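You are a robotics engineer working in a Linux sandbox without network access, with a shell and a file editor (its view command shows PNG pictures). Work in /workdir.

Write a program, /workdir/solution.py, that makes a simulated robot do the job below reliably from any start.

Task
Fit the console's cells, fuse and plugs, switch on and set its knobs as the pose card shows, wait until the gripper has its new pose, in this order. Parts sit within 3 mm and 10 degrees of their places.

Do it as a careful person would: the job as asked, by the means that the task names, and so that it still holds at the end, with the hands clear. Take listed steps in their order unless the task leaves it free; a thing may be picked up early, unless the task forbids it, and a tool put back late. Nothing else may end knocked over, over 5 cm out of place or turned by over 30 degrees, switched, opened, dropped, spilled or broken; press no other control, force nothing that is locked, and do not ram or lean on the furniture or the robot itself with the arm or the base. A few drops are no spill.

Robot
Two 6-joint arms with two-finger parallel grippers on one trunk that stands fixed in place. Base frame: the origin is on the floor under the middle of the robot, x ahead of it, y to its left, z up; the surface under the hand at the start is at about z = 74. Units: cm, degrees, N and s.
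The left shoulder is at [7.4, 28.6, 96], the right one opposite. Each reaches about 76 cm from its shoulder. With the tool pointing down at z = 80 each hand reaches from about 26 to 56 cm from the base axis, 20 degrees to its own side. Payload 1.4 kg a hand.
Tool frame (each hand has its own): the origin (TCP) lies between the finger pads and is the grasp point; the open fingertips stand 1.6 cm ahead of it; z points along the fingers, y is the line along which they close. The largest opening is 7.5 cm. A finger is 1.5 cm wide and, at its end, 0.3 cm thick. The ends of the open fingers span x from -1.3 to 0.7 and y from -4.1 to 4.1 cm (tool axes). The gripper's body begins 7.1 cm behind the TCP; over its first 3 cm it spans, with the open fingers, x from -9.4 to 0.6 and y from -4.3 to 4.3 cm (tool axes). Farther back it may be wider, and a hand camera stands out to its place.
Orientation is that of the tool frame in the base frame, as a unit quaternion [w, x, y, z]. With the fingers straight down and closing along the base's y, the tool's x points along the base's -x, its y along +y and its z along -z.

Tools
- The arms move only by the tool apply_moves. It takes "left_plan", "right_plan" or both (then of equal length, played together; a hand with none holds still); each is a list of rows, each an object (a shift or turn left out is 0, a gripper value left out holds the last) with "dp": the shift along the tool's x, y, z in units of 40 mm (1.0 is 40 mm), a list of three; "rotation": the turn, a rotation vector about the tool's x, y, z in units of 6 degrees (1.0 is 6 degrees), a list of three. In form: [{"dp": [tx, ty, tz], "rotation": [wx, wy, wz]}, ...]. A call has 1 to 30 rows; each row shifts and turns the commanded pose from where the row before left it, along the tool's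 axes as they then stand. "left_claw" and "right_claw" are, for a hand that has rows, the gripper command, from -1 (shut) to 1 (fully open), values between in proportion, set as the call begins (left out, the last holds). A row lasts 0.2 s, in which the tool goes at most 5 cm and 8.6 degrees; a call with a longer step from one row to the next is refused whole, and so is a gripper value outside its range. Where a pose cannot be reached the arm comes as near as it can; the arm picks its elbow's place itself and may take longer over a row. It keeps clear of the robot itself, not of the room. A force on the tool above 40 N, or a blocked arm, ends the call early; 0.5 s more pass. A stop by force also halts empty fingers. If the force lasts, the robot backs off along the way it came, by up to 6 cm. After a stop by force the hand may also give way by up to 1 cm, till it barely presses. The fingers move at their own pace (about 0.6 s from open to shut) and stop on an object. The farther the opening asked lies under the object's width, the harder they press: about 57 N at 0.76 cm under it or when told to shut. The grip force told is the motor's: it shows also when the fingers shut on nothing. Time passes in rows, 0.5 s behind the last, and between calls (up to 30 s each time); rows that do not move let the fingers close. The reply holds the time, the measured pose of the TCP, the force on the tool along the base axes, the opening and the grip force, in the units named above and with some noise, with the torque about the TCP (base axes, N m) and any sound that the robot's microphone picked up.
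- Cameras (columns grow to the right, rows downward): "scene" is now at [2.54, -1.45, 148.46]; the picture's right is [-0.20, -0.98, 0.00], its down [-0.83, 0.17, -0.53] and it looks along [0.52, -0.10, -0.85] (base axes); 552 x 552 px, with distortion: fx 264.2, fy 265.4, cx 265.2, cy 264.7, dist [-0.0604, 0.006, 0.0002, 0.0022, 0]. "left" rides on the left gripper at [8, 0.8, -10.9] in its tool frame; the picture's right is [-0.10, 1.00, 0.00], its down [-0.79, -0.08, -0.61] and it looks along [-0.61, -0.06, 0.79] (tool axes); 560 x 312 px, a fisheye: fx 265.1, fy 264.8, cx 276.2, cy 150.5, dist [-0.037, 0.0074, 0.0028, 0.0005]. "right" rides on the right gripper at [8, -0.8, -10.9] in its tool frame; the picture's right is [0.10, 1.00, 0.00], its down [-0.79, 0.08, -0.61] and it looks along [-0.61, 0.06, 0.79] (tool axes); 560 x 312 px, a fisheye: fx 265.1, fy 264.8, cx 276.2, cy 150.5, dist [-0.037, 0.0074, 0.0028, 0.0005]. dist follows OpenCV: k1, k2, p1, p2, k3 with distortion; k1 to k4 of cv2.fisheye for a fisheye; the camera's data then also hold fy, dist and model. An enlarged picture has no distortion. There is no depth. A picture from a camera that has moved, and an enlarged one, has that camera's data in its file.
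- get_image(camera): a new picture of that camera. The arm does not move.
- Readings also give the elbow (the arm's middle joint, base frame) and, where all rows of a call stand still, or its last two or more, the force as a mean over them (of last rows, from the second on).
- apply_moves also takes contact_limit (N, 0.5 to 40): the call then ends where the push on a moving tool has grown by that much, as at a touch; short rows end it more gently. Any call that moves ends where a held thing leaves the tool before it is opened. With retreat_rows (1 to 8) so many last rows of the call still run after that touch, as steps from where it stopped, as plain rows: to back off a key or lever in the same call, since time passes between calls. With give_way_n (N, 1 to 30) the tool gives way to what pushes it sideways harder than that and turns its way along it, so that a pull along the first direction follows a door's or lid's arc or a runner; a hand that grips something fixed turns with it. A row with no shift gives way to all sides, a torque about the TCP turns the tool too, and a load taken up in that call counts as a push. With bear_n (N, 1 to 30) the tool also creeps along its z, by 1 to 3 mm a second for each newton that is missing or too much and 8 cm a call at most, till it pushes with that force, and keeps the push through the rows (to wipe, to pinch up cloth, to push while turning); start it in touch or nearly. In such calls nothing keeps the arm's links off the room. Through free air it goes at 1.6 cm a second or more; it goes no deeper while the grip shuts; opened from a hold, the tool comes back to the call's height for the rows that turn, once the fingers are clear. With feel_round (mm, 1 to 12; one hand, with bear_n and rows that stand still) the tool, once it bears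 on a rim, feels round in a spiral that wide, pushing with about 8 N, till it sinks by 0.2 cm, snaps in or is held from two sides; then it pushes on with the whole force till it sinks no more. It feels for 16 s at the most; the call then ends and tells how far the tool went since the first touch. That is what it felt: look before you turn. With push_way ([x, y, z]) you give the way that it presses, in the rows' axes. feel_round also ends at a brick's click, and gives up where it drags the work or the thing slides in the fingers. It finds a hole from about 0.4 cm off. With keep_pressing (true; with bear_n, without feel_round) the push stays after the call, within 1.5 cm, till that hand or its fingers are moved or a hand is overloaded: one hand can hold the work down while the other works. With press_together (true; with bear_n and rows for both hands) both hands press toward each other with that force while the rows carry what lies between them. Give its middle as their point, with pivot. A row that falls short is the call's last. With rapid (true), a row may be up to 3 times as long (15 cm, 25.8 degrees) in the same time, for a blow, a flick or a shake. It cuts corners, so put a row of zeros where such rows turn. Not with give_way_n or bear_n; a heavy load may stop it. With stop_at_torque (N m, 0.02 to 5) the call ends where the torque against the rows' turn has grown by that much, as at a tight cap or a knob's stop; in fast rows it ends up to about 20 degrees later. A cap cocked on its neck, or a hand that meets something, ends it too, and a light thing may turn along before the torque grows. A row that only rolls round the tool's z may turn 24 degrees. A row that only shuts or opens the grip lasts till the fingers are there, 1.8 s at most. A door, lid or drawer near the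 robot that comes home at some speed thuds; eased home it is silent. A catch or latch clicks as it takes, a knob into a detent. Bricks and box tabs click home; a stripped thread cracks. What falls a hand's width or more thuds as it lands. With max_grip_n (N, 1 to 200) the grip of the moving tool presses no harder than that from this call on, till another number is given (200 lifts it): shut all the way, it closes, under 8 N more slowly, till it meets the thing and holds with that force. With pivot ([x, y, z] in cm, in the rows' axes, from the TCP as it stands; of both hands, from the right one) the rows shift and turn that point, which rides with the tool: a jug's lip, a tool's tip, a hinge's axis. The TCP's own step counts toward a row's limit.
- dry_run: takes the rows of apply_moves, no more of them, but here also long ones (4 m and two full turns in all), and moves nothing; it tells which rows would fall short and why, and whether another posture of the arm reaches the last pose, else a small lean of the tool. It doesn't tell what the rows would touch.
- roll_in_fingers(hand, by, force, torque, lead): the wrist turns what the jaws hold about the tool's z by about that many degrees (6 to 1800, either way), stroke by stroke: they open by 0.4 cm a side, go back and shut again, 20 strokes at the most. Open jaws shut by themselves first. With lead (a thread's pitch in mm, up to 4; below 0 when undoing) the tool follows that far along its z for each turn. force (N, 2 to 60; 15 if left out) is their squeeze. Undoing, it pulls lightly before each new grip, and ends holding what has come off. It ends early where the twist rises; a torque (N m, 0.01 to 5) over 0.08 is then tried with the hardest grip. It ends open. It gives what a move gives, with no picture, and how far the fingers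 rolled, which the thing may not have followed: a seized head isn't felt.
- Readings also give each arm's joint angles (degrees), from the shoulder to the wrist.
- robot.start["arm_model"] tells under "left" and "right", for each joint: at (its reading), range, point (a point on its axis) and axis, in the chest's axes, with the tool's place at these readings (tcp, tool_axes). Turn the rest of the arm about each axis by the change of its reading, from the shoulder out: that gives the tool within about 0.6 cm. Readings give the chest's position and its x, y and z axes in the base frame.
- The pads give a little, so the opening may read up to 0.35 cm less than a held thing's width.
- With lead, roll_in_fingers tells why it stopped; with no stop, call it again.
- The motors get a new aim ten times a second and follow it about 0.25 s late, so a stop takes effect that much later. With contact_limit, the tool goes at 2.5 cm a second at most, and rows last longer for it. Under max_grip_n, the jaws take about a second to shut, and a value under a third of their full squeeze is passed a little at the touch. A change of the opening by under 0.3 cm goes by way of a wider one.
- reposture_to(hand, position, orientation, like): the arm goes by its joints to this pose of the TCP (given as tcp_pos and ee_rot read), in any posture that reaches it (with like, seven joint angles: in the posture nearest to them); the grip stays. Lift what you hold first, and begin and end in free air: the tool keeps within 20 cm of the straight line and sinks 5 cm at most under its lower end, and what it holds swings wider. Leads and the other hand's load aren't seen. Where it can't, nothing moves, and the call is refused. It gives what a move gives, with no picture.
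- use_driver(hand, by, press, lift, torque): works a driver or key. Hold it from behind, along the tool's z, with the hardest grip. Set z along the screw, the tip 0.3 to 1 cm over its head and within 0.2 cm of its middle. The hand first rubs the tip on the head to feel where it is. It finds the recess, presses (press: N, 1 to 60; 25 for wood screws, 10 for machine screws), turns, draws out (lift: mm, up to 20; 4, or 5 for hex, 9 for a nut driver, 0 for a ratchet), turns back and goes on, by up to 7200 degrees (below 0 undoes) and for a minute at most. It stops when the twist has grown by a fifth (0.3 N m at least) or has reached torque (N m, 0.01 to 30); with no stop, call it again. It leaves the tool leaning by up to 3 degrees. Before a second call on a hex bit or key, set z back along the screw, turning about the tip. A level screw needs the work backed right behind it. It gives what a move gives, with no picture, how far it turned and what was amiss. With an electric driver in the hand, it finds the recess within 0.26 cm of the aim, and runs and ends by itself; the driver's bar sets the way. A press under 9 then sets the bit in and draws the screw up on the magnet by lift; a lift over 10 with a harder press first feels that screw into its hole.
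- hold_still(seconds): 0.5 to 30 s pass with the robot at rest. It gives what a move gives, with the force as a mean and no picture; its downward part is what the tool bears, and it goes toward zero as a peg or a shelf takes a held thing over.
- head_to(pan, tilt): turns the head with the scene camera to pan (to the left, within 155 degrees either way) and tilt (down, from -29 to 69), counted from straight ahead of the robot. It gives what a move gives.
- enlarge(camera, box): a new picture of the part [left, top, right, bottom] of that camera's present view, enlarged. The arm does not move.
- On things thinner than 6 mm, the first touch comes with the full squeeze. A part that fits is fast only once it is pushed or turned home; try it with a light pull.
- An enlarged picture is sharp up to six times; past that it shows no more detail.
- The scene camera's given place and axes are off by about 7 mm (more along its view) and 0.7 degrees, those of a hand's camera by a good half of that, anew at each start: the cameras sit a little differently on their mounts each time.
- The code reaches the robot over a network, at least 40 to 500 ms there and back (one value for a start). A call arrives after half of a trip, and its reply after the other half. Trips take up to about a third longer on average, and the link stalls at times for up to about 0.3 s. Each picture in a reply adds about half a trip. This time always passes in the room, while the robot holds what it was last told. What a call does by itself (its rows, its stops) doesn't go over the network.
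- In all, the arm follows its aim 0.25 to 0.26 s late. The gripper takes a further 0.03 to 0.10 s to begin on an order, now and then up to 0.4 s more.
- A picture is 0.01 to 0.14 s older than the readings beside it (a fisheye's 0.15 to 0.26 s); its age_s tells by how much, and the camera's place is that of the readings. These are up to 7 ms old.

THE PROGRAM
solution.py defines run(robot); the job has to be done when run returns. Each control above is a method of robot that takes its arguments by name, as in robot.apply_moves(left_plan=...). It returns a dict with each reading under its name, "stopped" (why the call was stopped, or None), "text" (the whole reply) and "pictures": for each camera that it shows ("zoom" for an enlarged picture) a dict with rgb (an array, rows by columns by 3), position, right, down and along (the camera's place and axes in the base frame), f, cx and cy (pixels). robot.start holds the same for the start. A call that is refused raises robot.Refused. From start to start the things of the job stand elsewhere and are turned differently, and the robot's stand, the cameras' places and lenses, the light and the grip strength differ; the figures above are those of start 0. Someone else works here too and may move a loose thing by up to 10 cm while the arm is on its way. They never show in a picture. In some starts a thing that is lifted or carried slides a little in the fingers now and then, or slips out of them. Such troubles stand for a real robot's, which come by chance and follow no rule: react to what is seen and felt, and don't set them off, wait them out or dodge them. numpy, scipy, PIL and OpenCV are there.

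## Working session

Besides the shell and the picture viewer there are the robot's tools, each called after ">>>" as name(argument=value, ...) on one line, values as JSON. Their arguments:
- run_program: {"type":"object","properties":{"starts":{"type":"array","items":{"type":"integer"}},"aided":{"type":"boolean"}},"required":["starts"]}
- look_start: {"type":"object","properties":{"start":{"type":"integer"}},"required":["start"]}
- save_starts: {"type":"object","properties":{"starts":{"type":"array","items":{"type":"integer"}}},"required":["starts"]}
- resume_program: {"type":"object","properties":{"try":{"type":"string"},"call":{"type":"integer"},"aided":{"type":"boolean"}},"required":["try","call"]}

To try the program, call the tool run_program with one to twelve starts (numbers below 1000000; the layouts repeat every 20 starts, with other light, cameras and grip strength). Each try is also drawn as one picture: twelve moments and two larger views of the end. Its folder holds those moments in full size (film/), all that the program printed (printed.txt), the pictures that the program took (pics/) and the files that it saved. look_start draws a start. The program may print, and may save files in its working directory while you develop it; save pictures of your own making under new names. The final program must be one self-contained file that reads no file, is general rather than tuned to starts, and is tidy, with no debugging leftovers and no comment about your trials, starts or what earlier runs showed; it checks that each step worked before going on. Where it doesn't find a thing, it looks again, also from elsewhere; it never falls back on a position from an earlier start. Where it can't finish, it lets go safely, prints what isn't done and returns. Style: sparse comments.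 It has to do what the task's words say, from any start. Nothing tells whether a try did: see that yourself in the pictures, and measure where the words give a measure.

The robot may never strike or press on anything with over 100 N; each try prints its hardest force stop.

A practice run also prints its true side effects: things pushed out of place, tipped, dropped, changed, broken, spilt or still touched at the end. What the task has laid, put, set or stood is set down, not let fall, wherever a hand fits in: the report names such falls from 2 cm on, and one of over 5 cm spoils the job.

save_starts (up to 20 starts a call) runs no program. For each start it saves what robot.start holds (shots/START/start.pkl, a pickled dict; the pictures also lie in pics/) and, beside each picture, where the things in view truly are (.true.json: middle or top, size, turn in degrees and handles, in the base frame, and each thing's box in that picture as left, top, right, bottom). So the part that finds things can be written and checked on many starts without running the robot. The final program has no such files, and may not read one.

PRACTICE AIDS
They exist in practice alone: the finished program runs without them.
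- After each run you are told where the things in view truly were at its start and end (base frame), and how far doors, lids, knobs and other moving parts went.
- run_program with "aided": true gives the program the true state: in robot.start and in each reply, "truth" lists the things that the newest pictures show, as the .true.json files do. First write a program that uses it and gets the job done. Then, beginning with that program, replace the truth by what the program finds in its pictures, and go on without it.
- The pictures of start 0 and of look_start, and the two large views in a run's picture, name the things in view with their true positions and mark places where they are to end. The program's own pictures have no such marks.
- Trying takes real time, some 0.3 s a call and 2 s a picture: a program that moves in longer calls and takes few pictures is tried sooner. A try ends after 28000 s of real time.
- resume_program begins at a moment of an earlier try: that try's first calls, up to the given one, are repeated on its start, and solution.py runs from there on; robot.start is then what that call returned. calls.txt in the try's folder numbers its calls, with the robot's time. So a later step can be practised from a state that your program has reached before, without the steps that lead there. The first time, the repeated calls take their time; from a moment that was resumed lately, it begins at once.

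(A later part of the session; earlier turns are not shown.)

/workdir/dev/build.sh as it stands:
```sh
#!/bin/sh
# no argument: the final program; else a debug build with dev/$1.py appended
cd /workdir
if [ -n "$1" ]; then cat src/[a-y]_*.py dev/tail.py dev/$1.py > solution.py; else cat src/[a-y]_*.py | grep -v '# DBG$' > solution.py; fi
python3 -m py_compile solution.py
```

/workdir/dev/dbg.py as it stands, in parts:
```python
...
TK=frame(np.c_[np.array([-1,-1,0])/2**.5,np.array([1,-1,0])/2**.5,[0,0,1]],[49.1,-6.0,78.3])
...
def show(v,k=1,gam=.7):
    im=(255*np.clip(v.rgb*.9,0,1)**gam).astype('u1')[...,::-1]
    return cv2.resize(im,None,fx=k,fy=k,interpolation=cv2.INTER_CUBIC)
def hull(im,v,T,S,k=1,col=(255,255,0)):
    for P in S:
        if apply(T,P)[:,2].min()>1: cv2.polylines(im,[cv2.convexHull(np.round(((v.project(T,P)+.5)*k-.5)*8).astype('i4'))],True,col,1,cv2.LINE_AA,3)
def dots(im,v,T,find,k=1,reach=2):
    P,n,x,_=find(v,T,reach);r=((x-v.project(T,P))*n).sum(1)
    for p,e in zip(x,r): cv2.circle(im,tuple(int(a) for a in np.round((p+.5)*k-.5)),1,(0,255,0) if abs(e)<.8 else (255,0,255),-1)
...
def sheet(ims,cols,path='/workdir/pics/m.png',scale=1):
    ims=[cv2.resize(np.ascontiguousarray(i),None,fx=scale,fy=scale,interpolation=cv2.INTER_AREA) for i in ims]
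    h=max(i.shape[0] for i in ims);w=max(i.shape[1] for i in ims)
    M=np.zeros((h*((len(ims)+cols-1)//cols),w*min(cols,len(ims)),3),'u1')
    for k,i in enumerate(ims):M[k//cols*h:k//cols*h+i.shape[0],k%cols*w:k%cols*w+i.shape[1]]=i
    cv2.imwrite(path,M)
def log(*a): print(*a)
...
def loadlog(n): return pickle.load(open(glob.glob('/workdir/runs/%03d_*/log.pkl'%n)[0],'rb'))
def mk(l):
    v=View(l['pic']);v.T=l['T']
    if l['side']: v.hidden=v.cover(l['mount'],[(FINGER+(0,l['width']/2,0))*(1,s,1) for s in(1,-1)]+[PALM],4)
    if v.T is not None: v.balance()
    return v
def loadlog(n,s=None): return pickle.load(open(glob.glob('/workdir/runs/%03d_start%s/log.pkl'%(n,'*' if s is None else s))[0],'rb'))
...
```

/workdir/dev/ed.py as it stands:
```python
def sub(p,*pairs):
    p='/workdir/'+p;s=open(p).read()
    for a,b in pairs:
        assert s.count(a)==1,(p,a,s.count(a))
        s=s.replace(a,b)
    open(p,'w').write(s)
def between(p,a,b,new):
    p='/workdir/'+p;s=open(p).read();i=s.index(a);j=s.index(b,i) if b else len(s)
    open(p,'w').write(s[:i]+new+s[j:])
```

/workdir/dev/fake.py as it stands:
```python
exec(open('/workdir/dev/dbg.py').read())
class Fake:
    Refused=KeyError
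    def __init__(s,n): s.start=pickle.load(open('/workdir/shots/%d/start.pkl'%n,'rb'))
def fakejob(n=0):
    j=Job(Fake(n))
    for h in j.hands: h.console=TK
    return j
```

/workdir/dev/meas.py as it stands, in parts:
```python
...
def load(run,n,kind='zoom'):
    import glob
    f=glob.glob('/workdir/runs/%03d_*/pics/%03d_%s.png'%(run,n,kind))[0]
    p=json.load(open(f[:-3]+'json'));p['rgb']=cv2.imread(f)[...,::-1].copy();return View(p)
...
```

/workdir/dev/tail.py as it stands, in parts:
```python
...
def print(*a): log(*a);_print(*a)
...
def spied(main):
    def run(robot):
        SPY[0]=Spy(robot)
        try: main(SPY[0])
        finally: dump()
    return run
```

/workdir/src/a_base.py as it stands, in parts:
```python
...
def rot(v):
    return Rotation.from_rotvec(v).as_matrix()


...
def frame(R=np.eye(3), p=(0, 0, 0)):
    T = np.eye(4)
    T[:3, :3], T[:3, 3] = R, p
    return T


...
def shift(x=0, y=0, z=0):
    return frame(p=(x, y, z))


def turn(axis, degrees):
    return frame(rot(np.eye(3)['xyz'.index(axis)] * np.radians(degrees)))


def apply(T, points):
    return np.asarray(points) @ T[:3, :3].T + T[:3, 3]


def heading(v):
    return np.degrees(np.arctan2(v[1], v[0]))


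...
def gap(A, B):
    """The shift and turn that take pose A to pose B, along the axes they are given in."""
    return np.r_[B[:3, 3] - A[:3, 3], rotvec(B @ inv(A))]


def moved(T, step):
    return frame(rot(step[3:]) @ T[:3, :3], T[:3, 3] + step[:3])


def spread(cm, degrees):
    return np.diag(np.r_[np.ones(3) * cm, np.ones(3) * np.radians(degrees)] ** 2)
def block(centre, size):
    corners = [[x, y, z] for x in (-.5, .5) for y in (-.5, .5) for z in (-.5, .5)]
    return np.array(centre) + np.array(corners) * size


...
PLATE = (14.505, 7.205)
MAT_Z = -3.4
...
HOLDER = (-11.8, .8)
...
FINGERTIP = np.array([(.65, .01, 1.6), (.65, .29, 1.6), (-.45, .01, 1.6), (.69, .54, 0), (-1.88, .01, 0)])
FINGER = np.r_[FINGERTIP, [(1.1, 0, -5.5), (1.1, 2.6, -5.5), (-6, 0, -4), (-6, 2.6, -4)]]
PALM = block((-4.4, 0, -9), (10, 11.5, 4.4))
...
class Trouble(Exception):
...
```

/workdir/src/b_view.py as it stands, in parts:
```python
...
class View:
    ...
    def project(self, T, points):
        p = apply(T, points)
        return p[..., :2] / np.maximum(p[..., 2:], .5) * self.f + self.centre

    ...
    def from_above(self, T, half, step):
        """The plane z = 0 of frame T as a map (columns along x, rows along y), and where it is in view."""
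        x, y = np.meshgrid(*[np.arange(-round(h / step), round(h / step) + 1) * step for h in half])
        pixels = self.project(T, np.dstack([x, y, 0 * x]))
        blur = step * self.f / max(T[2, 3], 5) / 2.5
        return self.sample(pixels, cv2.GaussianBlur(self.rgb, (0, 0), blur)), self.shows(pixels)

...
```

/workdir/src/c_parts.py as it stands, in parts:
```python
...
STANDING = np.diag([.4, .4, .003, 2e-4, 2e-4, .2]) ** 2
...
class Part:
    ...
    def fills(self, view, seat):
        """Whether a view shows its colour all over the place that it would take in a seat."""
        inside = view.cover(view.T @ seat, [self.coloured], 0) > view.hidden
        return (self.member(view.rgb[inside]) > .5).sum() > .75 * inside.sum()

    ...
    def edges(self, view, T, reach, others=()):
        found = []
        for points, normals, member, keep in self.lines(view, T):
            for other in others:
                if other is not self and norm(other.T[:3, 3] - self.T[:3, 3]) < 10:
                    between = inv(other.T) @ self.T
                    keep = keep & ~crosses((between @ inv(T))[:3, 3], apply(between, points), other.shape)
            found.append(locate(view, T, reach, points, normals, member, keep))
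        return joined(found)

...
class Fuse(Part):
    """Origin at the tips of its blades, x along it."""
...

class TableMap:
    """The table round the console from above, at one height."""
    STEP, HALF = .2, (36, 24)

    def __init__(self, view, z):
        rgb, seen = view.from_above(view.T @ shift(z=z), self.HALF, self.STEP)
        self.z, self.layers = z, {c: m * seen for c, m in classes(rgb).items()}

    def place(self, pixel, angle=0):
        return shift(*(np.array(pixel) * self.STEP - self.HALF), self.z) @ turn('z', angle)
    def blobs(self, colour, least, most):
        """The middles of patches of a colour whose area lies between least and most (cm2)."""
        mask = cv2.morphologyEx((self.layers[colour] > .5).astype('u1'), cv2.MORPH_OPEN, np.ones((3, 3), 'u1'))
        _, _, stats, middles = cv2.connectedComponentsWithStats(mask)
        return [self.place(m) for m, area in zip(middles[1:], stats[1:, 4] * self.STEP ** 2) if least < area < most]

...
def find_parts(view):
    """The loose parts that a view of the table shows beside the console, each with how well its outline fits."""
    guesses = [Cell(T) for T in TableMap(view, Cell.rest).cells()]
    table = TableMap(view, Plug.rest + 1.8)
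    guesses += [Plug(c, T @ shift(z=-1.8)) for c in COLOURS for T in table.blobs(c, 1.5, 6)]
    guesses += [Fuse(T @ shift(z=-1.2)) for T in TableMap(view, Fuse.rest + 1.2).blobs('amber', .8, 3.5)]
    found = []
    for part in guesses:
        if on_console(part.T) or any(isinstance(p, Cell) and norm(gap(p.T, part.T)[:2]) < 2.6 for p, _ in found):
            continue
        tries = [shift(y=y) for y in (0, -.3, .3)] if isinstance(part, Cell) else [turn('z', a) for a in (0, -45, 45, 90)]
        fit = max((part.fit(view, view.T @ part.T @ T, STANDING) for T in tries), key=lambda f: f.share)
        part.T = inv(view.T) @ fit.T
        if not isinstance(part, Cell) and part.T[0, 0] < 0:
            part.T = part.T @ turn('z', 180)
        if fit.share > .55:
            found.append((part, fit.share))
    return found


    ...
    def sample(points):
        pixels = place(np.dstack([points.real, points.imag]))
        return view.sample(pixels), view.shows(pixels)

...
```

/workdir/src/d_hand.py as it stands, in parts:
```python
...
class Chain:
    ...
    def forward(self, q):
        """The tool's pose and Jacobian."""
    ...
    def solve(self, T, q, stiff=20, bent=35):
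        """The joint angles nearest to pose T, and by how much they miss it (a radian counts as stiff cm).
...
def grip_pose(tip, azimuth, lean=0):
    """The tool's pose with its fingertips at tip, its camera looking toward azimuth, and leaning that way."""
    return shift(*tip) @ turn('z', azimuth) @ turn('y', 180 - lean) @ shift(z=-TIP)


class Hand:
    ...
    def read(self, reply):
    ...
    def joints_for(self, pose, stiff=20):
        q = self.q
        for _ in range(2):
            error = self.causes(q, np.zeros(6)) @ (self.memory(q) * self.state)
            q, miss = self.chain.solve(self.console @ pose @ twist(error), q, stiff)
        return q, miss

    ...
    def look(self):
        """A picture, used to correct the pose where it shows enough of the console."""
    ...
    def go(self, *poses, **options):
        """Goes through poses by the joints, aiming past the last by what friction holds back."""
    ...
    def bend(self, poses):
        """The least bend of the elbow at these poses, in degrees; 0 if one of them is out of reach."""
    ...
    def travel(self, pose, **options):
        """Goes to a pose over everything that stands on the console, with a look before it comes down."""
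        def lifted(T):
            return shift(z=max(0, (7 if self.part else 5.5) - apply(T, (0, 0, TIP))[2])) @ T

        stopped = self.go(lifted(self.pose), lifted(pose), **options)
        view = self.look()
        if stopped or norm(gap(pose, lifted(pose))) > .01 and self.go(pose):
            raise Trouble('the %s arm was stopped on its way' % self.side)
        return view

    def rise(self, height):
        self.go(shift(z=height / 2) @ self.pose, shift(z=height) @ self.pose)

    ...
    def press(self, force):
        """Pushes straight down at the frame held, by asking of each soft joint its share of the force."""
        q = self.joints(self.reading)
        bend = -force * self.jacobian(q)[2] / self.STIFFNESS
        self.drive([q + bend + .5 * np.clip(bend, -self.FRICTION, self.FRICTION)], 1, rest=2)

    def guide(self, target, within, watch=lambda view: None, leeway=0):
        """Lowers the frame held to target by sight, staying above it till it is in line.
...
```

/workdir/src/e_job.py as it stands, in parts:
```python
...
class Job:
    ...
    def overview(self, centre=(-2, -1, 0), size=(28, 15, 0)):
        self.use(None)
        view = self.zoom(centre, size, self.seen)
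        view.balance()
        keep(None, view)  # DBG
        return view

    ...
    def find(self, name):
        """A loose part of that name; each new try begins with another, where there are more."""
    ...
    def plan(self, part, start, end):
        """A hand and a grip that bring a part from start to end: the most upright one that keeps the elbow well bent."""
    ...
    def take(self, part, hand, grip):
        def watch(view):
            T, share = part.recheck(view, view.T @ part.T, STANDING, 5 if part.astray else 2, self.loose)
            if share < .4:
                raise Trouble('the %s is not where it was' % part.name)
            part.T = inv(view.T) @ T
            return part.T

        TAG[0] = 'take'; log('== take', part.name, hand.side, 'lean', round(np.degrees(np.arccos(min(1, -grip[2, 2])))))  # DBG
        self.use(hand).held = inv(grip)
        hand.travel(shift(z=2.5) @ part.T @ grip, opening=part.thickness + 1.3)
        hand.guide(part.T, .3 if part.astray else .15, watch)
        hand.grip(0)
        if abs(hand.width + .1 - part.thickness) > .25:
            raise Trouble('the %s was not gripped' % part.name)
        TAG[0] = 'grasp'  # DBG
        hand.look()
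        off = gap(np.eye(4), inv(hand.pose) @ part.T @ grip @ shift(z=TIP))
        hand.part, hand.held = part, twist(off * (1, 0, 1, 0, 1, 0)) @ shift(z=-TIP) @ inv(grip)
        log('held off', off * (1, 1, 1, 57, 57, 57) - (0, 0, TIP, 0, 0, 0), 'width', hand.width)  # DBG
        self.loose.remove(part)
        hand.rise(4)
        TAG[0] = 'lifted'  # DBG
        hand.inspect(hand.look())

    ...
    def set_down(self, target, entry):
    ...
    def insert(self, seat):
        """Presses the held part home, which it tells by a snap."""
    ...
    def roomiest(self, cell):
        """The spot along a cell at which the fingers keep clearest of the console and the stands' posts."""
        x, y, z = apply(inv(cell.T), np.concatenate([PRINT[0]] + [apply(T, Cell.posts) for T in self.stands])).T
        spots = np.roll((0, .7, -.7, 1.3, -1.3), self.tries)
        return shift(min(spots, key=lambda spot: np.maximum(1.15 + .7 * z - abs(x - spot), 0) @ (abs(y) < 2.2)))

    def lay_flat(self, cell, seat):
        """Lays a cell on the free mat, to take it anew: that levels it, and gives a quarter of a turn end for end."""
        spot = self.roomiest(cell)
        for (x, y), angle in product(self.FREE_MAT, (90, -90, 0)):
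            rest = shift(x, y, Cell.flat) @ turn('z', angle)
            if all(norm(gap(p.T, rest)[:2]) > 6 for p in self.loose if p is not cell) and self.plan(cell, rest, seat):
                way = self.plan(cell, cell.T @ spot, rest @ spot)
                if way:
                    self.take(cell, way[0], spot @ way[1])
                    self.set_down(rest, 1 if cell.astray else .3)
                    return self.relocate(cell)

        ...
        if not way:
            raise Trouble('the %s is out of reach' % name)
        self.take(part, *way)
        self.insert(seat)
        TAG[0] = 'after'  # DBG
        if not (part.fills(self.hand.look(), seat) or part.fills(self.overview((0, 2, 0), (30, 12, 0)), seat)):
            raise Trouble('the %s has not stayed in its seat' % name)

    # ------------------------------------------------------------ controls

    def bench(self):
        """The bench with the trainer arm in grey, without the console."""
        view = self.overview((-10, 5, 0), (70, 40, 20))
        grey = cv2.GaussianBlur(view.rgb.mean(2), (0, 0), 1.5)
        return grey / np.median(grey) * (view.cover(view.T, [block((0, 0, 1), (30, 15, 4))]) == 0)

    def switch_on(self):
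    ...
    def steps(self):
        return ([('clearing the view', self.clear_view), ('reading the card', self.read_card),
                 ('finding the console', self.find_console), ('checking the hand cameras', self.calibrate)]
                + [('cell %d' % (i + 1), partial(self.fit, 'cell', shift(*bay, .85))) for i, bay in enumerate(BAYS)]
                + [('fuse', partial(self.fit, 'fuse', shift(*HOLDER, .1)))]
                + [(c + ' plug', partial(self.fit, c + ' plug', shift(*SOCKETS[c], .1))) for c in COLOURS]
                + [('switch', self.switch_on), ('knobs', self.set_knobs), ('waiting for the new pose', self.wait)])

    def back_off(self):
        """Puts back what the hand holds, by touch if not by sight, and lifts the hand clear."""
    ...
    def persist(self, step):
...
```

```bash
cd /workdir && cat > /tmp/t3.py <<'E'
exec(open('/workdir/dev/dbg.py').read())
L=loadlog(25,45)
v=mk(L[114]);rgb,seen=v.from_above(v.T@shift(z=MAT_Z),(40,30),.08)
im=(255*np.clip(rgb*.9,0,1)**.7).astype('u1')[::-1,:,::-1].copy()
for u in range(-40,41,10): cv2.line(im,(int((u+40)/.08),0),(int((u+40)/.08),750),(255,0,255),1)
for w in range(-30,31,10): cv2.line(im,(0,int((30-w)/.08)),(1000,int((30-w)/.08)),(255,0,255),1)
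v=mk(L[101]);rgb,seen=v.from_above(v.T@shift(-19.5,-2.5,MAT_Z+.2),(3,3),.01)
im2=(255*np.clip(rgb*.9,0,1)**.7).astype('u1')[::-1,:,::-1].copy()
sheet([im,im2],2)
E
python3 /tmp/t3.py
```

```text
(no output)
```

View /workdir/pics/m.png

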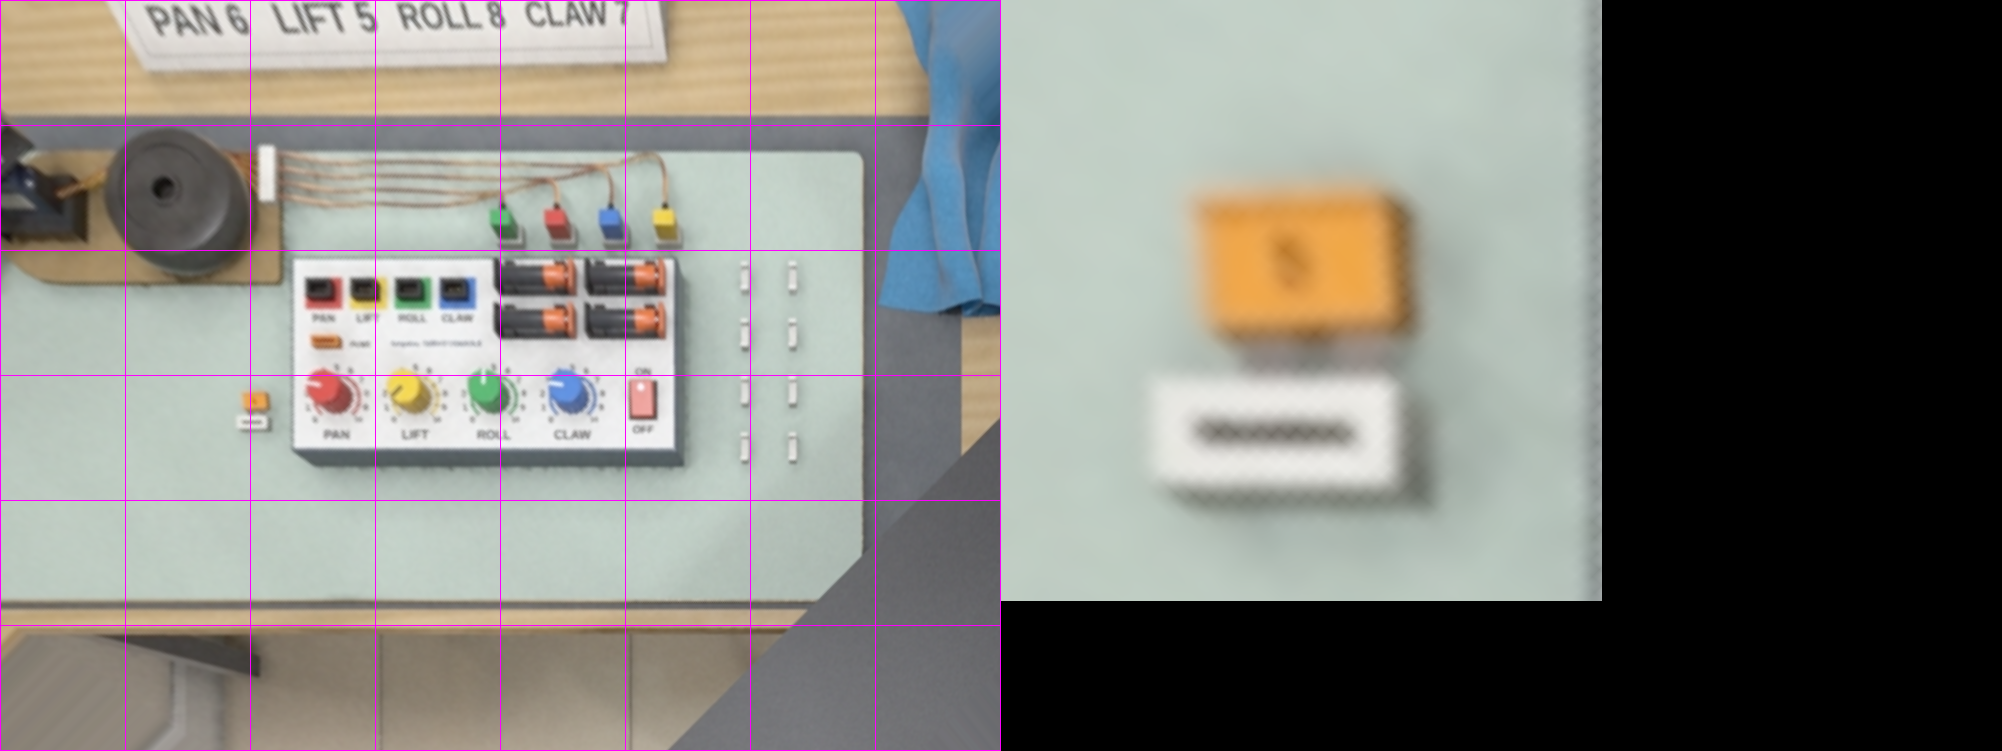

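```bash
cd /workdir && cat > /tmp/e.py <<'E'
import sys;sys.path.insert(0,'/workdir/dev')
from ed import *
sub('src/a_base.py',("""def moved(T, step):
    return frame(rot(step[3:]) @ T[:3, :3], T[:3, 3] + step[:3])


""",""))
sub('src/c_parts.py',("""class TableMap:
""",'''class FallenFuse(Part):
    """The fuse on its side. Origin in the middle of its body, x away from its blades."""
    thickness, flat = Fuse.thickness, MAT_Z + .23
    upright = shift(x=-1.225) @ turn('y', 90) @ turn('z', -90)
    shape = coloured = apply(upright, Fuse.shape)
    solids = [shape, apply(upright, Fuse.solids[1])]

    def __init__(self, T):
        super().__init__('fuse', 'amber', T)

    def grips(self, lean):
        """The fingertips' lower corner is just above the mat."""
        return [grip_pose((0, 0, .55 * np.sin(np.radians(abs(lean)))), azimuth, lean) @ shift(x=-.1) for azimuth in (0, 180)]

    def face(self, view):
        """Turns its frame so that the blades lie on the side where something hides the mat."""
        def tone(x, y):
            patch = np.dstack(np.meshgrid(x + np.linspace(-.08, .08, 3), y + np.linspace(-.12, .12, 5), 0))
            return np.log(view.sample(view.project(view.T @ self.T, patch)) + .02).mean((0, 1))

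        def odd(x):
            difference = (tone(x, .45) + tone(x, -.45) - tone(1.6 * x, .45) - tone(1.6 * x, -.45)) / 2
            return norm(difference - .8 * difference.mean())

        log('face', odd(-1.08), odd(1.08))  # DBG
        if odd(1.08) > odd(-1.08):
            self.T = self.T @ turn('z', 180)


class TableMap:
'''),
("""    found = []
    for part in guesses:
""","""    guesses += [FallenFuse(T) for T in TableMap(view, FallenFuse.flat).blobs('amber', 1.8, 4.5)]
    found = []
    for part in guesses:
"""),
("""        if fit.share > .55:
            found.append((part, fit.share))
""","""        if fit.share > .55:
            found.append((part, fit.share - .1 * isinstance(part, FallenFuse)))
"""))
sub('src/e_job.py',("""        hand.guide(part.T, .3 if part.astray else .15, watch)
        hand.grip(0)
""","""        hand.guide(part.T, .3 if part.astray else .15, watch)
        if isinstance(part, FallenFuse):
            hand.press(3)
            log('  touch', apply(hand.pose, FINGERTIP)[:, 2].min() - MAT_Z, hand.force)  # DBG
            part.T[2, 3] += apply(hand.pose, FINGERTIP)[:, 2].min() - MAT_Z
        hand.grip(0)
"""))
between('src/e_job.py','    def lay_flat(self','    # ------------------------------------------------------------ controls','''    def lay_flat(self, part, headings, suits, spot=np.eye(4)):
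        """Lays a part on the free mat, in a pose that suits the next grip; it is taken at the given spot."""
        for (x, y), angle in product(self.FREE_MAT, headings):
            rest = shift(x, y, part.flat) @ turn('z', angle)
            if all(norm(gap(p.T, rest)[:2]) > 6 for p in self.loose if p is not part) and suits(rest):
                way = self.plan(part, part.T @ spot, rest @ spot)
                if way:
                    self.take(part, way[0], spot @ way[1])
                    self.set_down(rest, 1 if part.astray else .3)
                    return self.relocate(part)

    def relocate(self, part):
        """A part may roll as it is let go, so the head looks where it lies."""
        view = self.overview(*self.TABLE)
        fits = (part.fit(view, view.T @ part.T @ shift(x, y), STANDING) for x, y in product((0, -.7, .7), repeat=2))
        fit = max(fits, key=lambda f: f.share)
        log('relocate', gap(part.T, inv(view.T) @ fit.T) * (1, 1, 1, 57, 57, 57), fit.share)  # DBG
        if fit.share < .55:
            raise Trouble('the %s does not lie where it was put' % part.name)
        part.T, part.astray = inv(view.T) @ fit.T, False

    def take_fallen(self, fuse, seat):
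        """Takes a fallen fuse leaning far back, so that it is upright when the hand leans far forward."""
        def able(T):
            return [h for h in self.hands if h.bend([T @ grip, seat @ inv(fuse.upright) @ grip]) > self.BEND]

        grip = fuse.grips(-40)[0]
        self.lay_flat(fuse, (0, 180), lambda rest: able(rest) and able(rest @ turn('z', 180)))
        fuse.face(self.overview(fuse.T[:3, 3], (8, 8, 0)))
        if fuse.T[1, 3] > -PLATE[1] - 3 or not able(fuse.T):
            raise Trouble('the fallen fuse is out of reach')
        self.take(fuse, able(fuse.T)[0], grip)
        self.hand.part, self.hand.held = Fuse(fuse.T @ fuse.upright), self.hand.held @ fuse.upright

    def take_for(self, part, seat):
        """A cell is first laid flat if it lies askew or the wrong way round, which one grip cannot undo."""
        if isinstance(part, FallenFuse):
            return self.take_fallen(part, seat)
        way = self.plan(part, part.T, seat)
        if isinstance(part, Cell) and (not way or part.astray or self.tries > 1):
            self.lay_flat(part, (90, -90, 0), lambda rest: self.plan(part, rest, seat), self.roomiest(part))
            way = self.plan(part, part.T, seat)
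        if not way:
            raise Trouble('the %s is out of reach' % part.name)
        self.take(part, *way)

    def fit(self, name, seat):
        self.take_for(self.find(name), seat)
        part = self.hand.part
        self.insert(seat)
        TAG[0] = 'after'  # DBG
        if not (part.fills(self.hand.look(), seat) or part.fills(self.overview((0, 2, 0), (30, 12, 0)), seat)):
            raise Trouble('the %s has not stayed in its seat' % name)

''')
E
cat dev/ed.py; python3 /tmp/e.py; grep -n "def lay_flat" -B3 src/e_job.py; grep -n "controls" -B3 -A2 src/e_job.py
```

```text
def sub(p,*pairs):
    p='/workdir/'+p;s=open(p).read()
    for a,b in pairs:
        assert s.count(a)==1,(p,a,s.count(a))
        s=s.replace(a,b)
    open(p,'w').write(s)
def between(p,a,b,new):
    p='/workdir/'+p;s=open(p).read();i=s.index(a);j=s.index(b,i) if b else len(s)
    open(p,'w').write(s[:i]+new+s[j:])
243-        spots = np.roll((0, .7, -.7, 1.3, -1.3), self.tries)
244-        return shift(min(spots, key=lambda spot: np.maximum(1.15 + .7 * z - abs(x - spot), 0) @ (abs(y) < 2.2)))
245-
246:    def lay_flat(self, part, headings, suits, spot=np.eye(4)):
297-        if not (part.fills(self.hand.look(), seat) or part.fills(self.overview((0, 2, 0), (30, 12, 0)), seat)):
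298-            raise Trouble('the %s has not stayed in its seat' % name)
299-
300:    # ------------------------------------------------------------ controls
301-
302-    def bench(self):
```

```bash
cd /workdir && cat > /tmp/t4.py <<'E'
exec(open('/workdir/dev/fake.py').read())
L=loadlog(25,45)
for i in (101,104,113,114):
    v=mk(L[i]);F=[(p,s) for p,s in find_parts(v) if p.name=='fuse']
    print(i,[(type(p).__name__,p.T[:3,3],round(heading(p.T[:,0])),round(s,2)) for p,s in F])
    for p,s in F:
        if isinstance(p,FallenFuse): p.face(v);print(heading(p.T[:,0]))
rows=[]
for f in sorted(glob.glob('/workdir/runs/02[015]_*/log.pkl')):
    L=pickle.load(open(f,'rb'));l=[l for l in L if not l['side'] and l['T'] is not None][0]
    F=[(p,s) for p,s in find_parts(mk(l)) if p.name=='fuse']
    rows.append([max([s for p,s in F if type(p) is c]+[0]) for c in (Fuse,FallenFuse)])
print(np.array(rows).T)
j=fakejob();Lh,R=j.hands
lean=lambda g:round(np.degrees(np.arccos(min(1,-g[2,2]))))
for a in range(0,180,15):
    f=FallenFuse(shift(-19.5,-2.5,FallenFuse.flat)@turn('z',a))
    w=[j.plan(f,f.T,shift(4,-12.5,f.flat)@turn('z',b)) for b in (0,180)]
    print(a,[x and (x[0].side,lean(x[1]),round(x[0].bend([f.T@x[1]]))) for x in w])
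E
time python3 /tmp/t4.py
```

```text
101 [('Fuse', array([-18.88,  -2.59,  -3.35]), 10, 0.63), ('FallenFuse', array([-19.4 ,  -2.21,  -3.17]), -88, 0.52)]
face 0.042720348 0.009001107
-87.58333528975204
104 [('Fuse', array([-18.66,  -2.55,  -3.35]), 8, 0.56), ('FallenFuse', array([-19.39,  -2.2 ,  -3.17]), -87, 0.52)]
face 0.046649422 0.007986487
-87.38150650891485
113 [('FallenFuse', array([-19.39,  -2.2 ,  -3.17]), -87, 0.52)]
face 0.04799962 0.012840131
-87.46466675920185
114 [('Fuse', array([-18.8 ,  -2.76,  -3.35]), 40, 0.67), ('FallenFuse', array([-19.36,  -2.23,  -3.17]), -87, 0.68)]
face 0.10204758 0.04173745
-86.79434191056467
[[1.   1.   1.   1.   1.   1.   1.   1.   1.   1.   1.   1.   1.   1.   1.   1.   1.   1.   1.   1.   1.   1.   1.   1.   1.   1.   1.   1.   1.   1.   1.   1.  ]
 [0.53 0.   0.   0.   0.   0.48 0.   0.   0.48 0.48 0.48 0.   0.48 0.   0.   0.52 0.48 0.5  0.   0.   0.52 0.52 0.   0.   0.57 0.   0.   0.   0.   0.48 0.   0.46]]
0 [None, None]
15 [None, None]
30 [None, None]
45 [None, None]
60 [('left', 42, 48), ('left', 42, 48)]
75 [('left', 36, 55), ('left', 36, 55)]
90 [('left', 33, 59), ('left', 33, 59)]
105 [('left', 30, 56), ('left', 30, 56)]
120 [('left', 30, 57), ('left', 30, 57)]
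135 [('left', 33, 61), ('left', 33, 61)]
150 [('left', 36, 59), ('left', 36, 59)]
165 [('left', 42, 54), ('left', 42, 54)]
real	0m57.475s
user	0m51.984s
sys	0m3.863s
```

```bash
cd /workdir && cat > dev/xb.py <<'E'
def drop_fuse(robot):
    job=Job(robot);steps=job.steps()
    for s in steps[:4]: job.persist(s[1])
    rng=np.random.default_rng(int(abs(robot.start['left_tcp_pos'][0]*1000+robot.start['right_tcp_pos'][1]*100)))
    fuse=job.find('fuse');seat=shift(*HOLDER,.1)
    job.take(fuse,*job.plan(fuse,fuse.T,seat));hand=job.hand
    off=rng.uniform(.25,.6)*rng.choice((-1,1));target=shift(rng.uniform(-.5,.5),off,rng.uniform(2.5,4))@fuse.T
    hand.guide(target,.2);hand.part=None;hand.grip(hand.width+.6);hand.rise(3)
    job.loose.clear()
    TAG[0]='dropped';job.overview((-19.5,-4,MAT_Z),(8,8,0))
    job.TRIES=2
    try: job.persist(steps[8][1]);print('fuse done')
    except Exception as t:
        log(__import__('traceback').format_exc());print('not done',t);job.back_off()
    job.overview(*job.TABLE)
run=spied(drop_fuse)
E
sed -i "s/found.append((part, fit.share - .1 \* isinstance(part, FallenFuse)))/found.append((part, fit.share))/" src/c_parts.py
cat > /tmp/t5.py <<'E'
exec(open('/workdir/dev/dbg.py').read())
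L=loadlog(25,45)
ims=[]
for i in (101,114):
    v=mk(L[i]);p=[p for p,s in find_parts(v) if isinstance(p,FallenFuse)][0]
    k=8;im=show(v,k);hull(im,v,v.T@p.T,[p.shape],k,(0,255,0));dots(im,v,v.T@p.T,p.edges,k)
    c=(v.project(v.T@p.T,(0,0,0))*k).astype(int);ims.append(im[c[1]-200:c[1]+200,c[0]-200:c[0]+200])
for i in (102,103):
    v=mk(L[i]);q=FallenFuse(p.T);f=q.fit(v,v.T@q.T,STANDING);print(f.share,(inv(v.T)@f.T)[:3,3])
    k=3;im=show(v,k);hull(im,v,f.T,[p.shape],k,(0,255,0));dots(im,v,f.T,p.edges,k)
    c=(v.project(v.T@p.T,(0,0,0))*k).astype(int);ims.append(im[c[1]-200:c[1]+200,c[0]-200:c[0]+200])
sheet(ims,4)
E
python3 /tmp/t5.py
```

```text
0.7415730337078652 [-19.43  -2.13  -3.17]
0.9213483146067416 [-19.45  -2.05  -3.17]
```

View /workdir/pics/m.png

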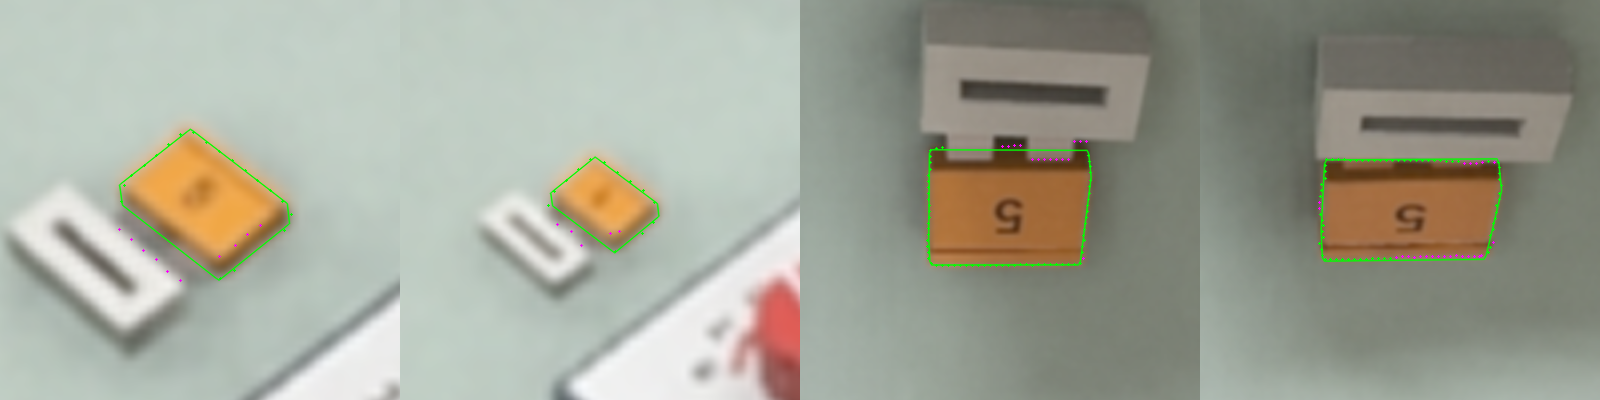

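```bash
cd /workdir && sed -i "s/            found.append((part, fit.share))/            found.append((part, fit.share + .15 * isinstance(part, FallenFuse)))/" src/c_parts.py && cat > /tmp/t6.py <<'E'
exec(open('/workdir/dev/fake.py').read())
j=fakejob();L,R=j.hands
def low(q):
    T=inv(TK)@L.chain.forward(q)[0]
    return [apply(T,P)[np.argmin(apply(T,P)[:,2])] for P in (FINGER,PALM,block((8,0,-10.9),(3,4,3)))]
def path(A,B):
    qa,qb=[L.joints_for(x,3)[0] if x.shape==(4,4) else x for x in (A,B)]
    P=np.array([low(qa+(qb-qa)*t) for t in np.linspace(0,1,21)]);print(np.degrees(qa).round(),np.degrees(qb).round(),[P[P[:,k,2].argmin(),k].round(1) for k in range(3)])
park=L.chain.solve(frame(np.diag([-1,1,-1]),(27,31,98)),L.q,3)[0]
for az in (0,180):
    path(park,grip_pose((4,-12.5,5.5),az,-40))
    path(grip_pose((4,-12.5,5.5),az,-40),grip_pose((4,-12.5,-3),az,-40))
    path(grip_pose((4,-12.5,7),az,-40),grip_pose((*HOLDER,7),90,50))
    path(grip_pose((-19.5,-2,7),90,33),grip_pose((4,-12.5,7),az,33))
path(grip_pose((*HOLDER,4),90,50),park)
E
python3 /tmp/t6.py; dev/build.sh xb
```

```text
[ -2.  -4. 108.  76.  90.  -2.] [ 63.  56.  68.  71. 128. -67.] [array([  4.3, -12.5,   5.2]), array([ 16.6, -18.3,   5.9]), array([  6.1, -14.5,  18.1])]
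[ 63.  56.  68.  71. 128. -67.] [ 63.  66.  70.  59. 128. -67.] [array([  4.3, -12.5,  -3.3]), array([ 16.6, -18.3,  -2.6]), array([  6.1, -14.5,   9.6])]
[ 63.  55.  67.  73. 128. -67.] [ 25.  43.  84.   5.  75. -13.] [array([-3.4, -6.3,  1.5]), array([ 14.9, -13. ,   6.3]), array([ -8.4, -14.8,   6.5])]
[ 18.  59.  45.  46.  76. -23.] [  36.   43.   72.   71.   58. -101.] [array([-8. , -6.8,  5.9]), array([ -9.1, -11.1,  13.4]), array([-17.5, -16. ,  11.1])]
[ -2.  -4. 108.  76.  90.  -2.] [25. 58. 64. 74. 53. 64.] [array([  3.7, -12.5,   5.2]), array([ -8.6, -18.2,   5.9]), array([  1.9, -10.5,  18.1])]
[25. 58. 64. 74. 53. 64.] [25. 68. 65. 63. 53. 64.] [array([  3.7, -12.5,  -3.3]), array([ -8.6, -18.3,  -2.6]), array([  1.9, -10.5,   9.6])]
[25. 57. 63. 77. 53. 64.] [ 25.  43.  84.   5.  75. -13.] [array([-4.2, -6.2,  2.8]), array([-11.7, -13.8,   6. ]), array([-11.1, -15.3,   6.4])]
[ 18.  59.  45.  46.  76. -23.] [ 52.  42.  74.  69. 123.  98.] [array([-3.8, -7.6,  5.6]), array([-17.3,  -9.5,  13.1]), array([-17.5, -16. ,  11.1])]
[ 25.  46.  87.  -1.  75. -13.] [ -2.  -4. 108.  76.  90.  -2.] [array([-11.8,   0.4,   3.5]), array([-6. , -6. ,  8.9]), array([ -9.8, -13.7,   3.8])]
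```

```bash
cd /workdir && cat > /tmp/e.py <<'E'
import sys;sys.path.insert(0,'/workdir/dev')
from ed import *
sub('src/d_hand.py',("""        stopped = self.go(lifted(self.pose), lifted(pose), **options)
""","""        path = [lifted(self.pose), lifted(pose)]
        halfway = inv(self.console) @ self.chain.forward(np.mean([self.joints_for(T, 3)[0] for T in path], 0))[0]
        if norm(gap(halfway, lifted(halfway))) > 2:
            log('    dip', gap(halfway, lifted(halfway))[2])  # DBG
            path.insert(1, lifted(halfway))
        stopped = self.go(*path, **options)
"""))
E
python3 /tmp/e.py; dev/build.sh xb
```

```text
(no output)
```

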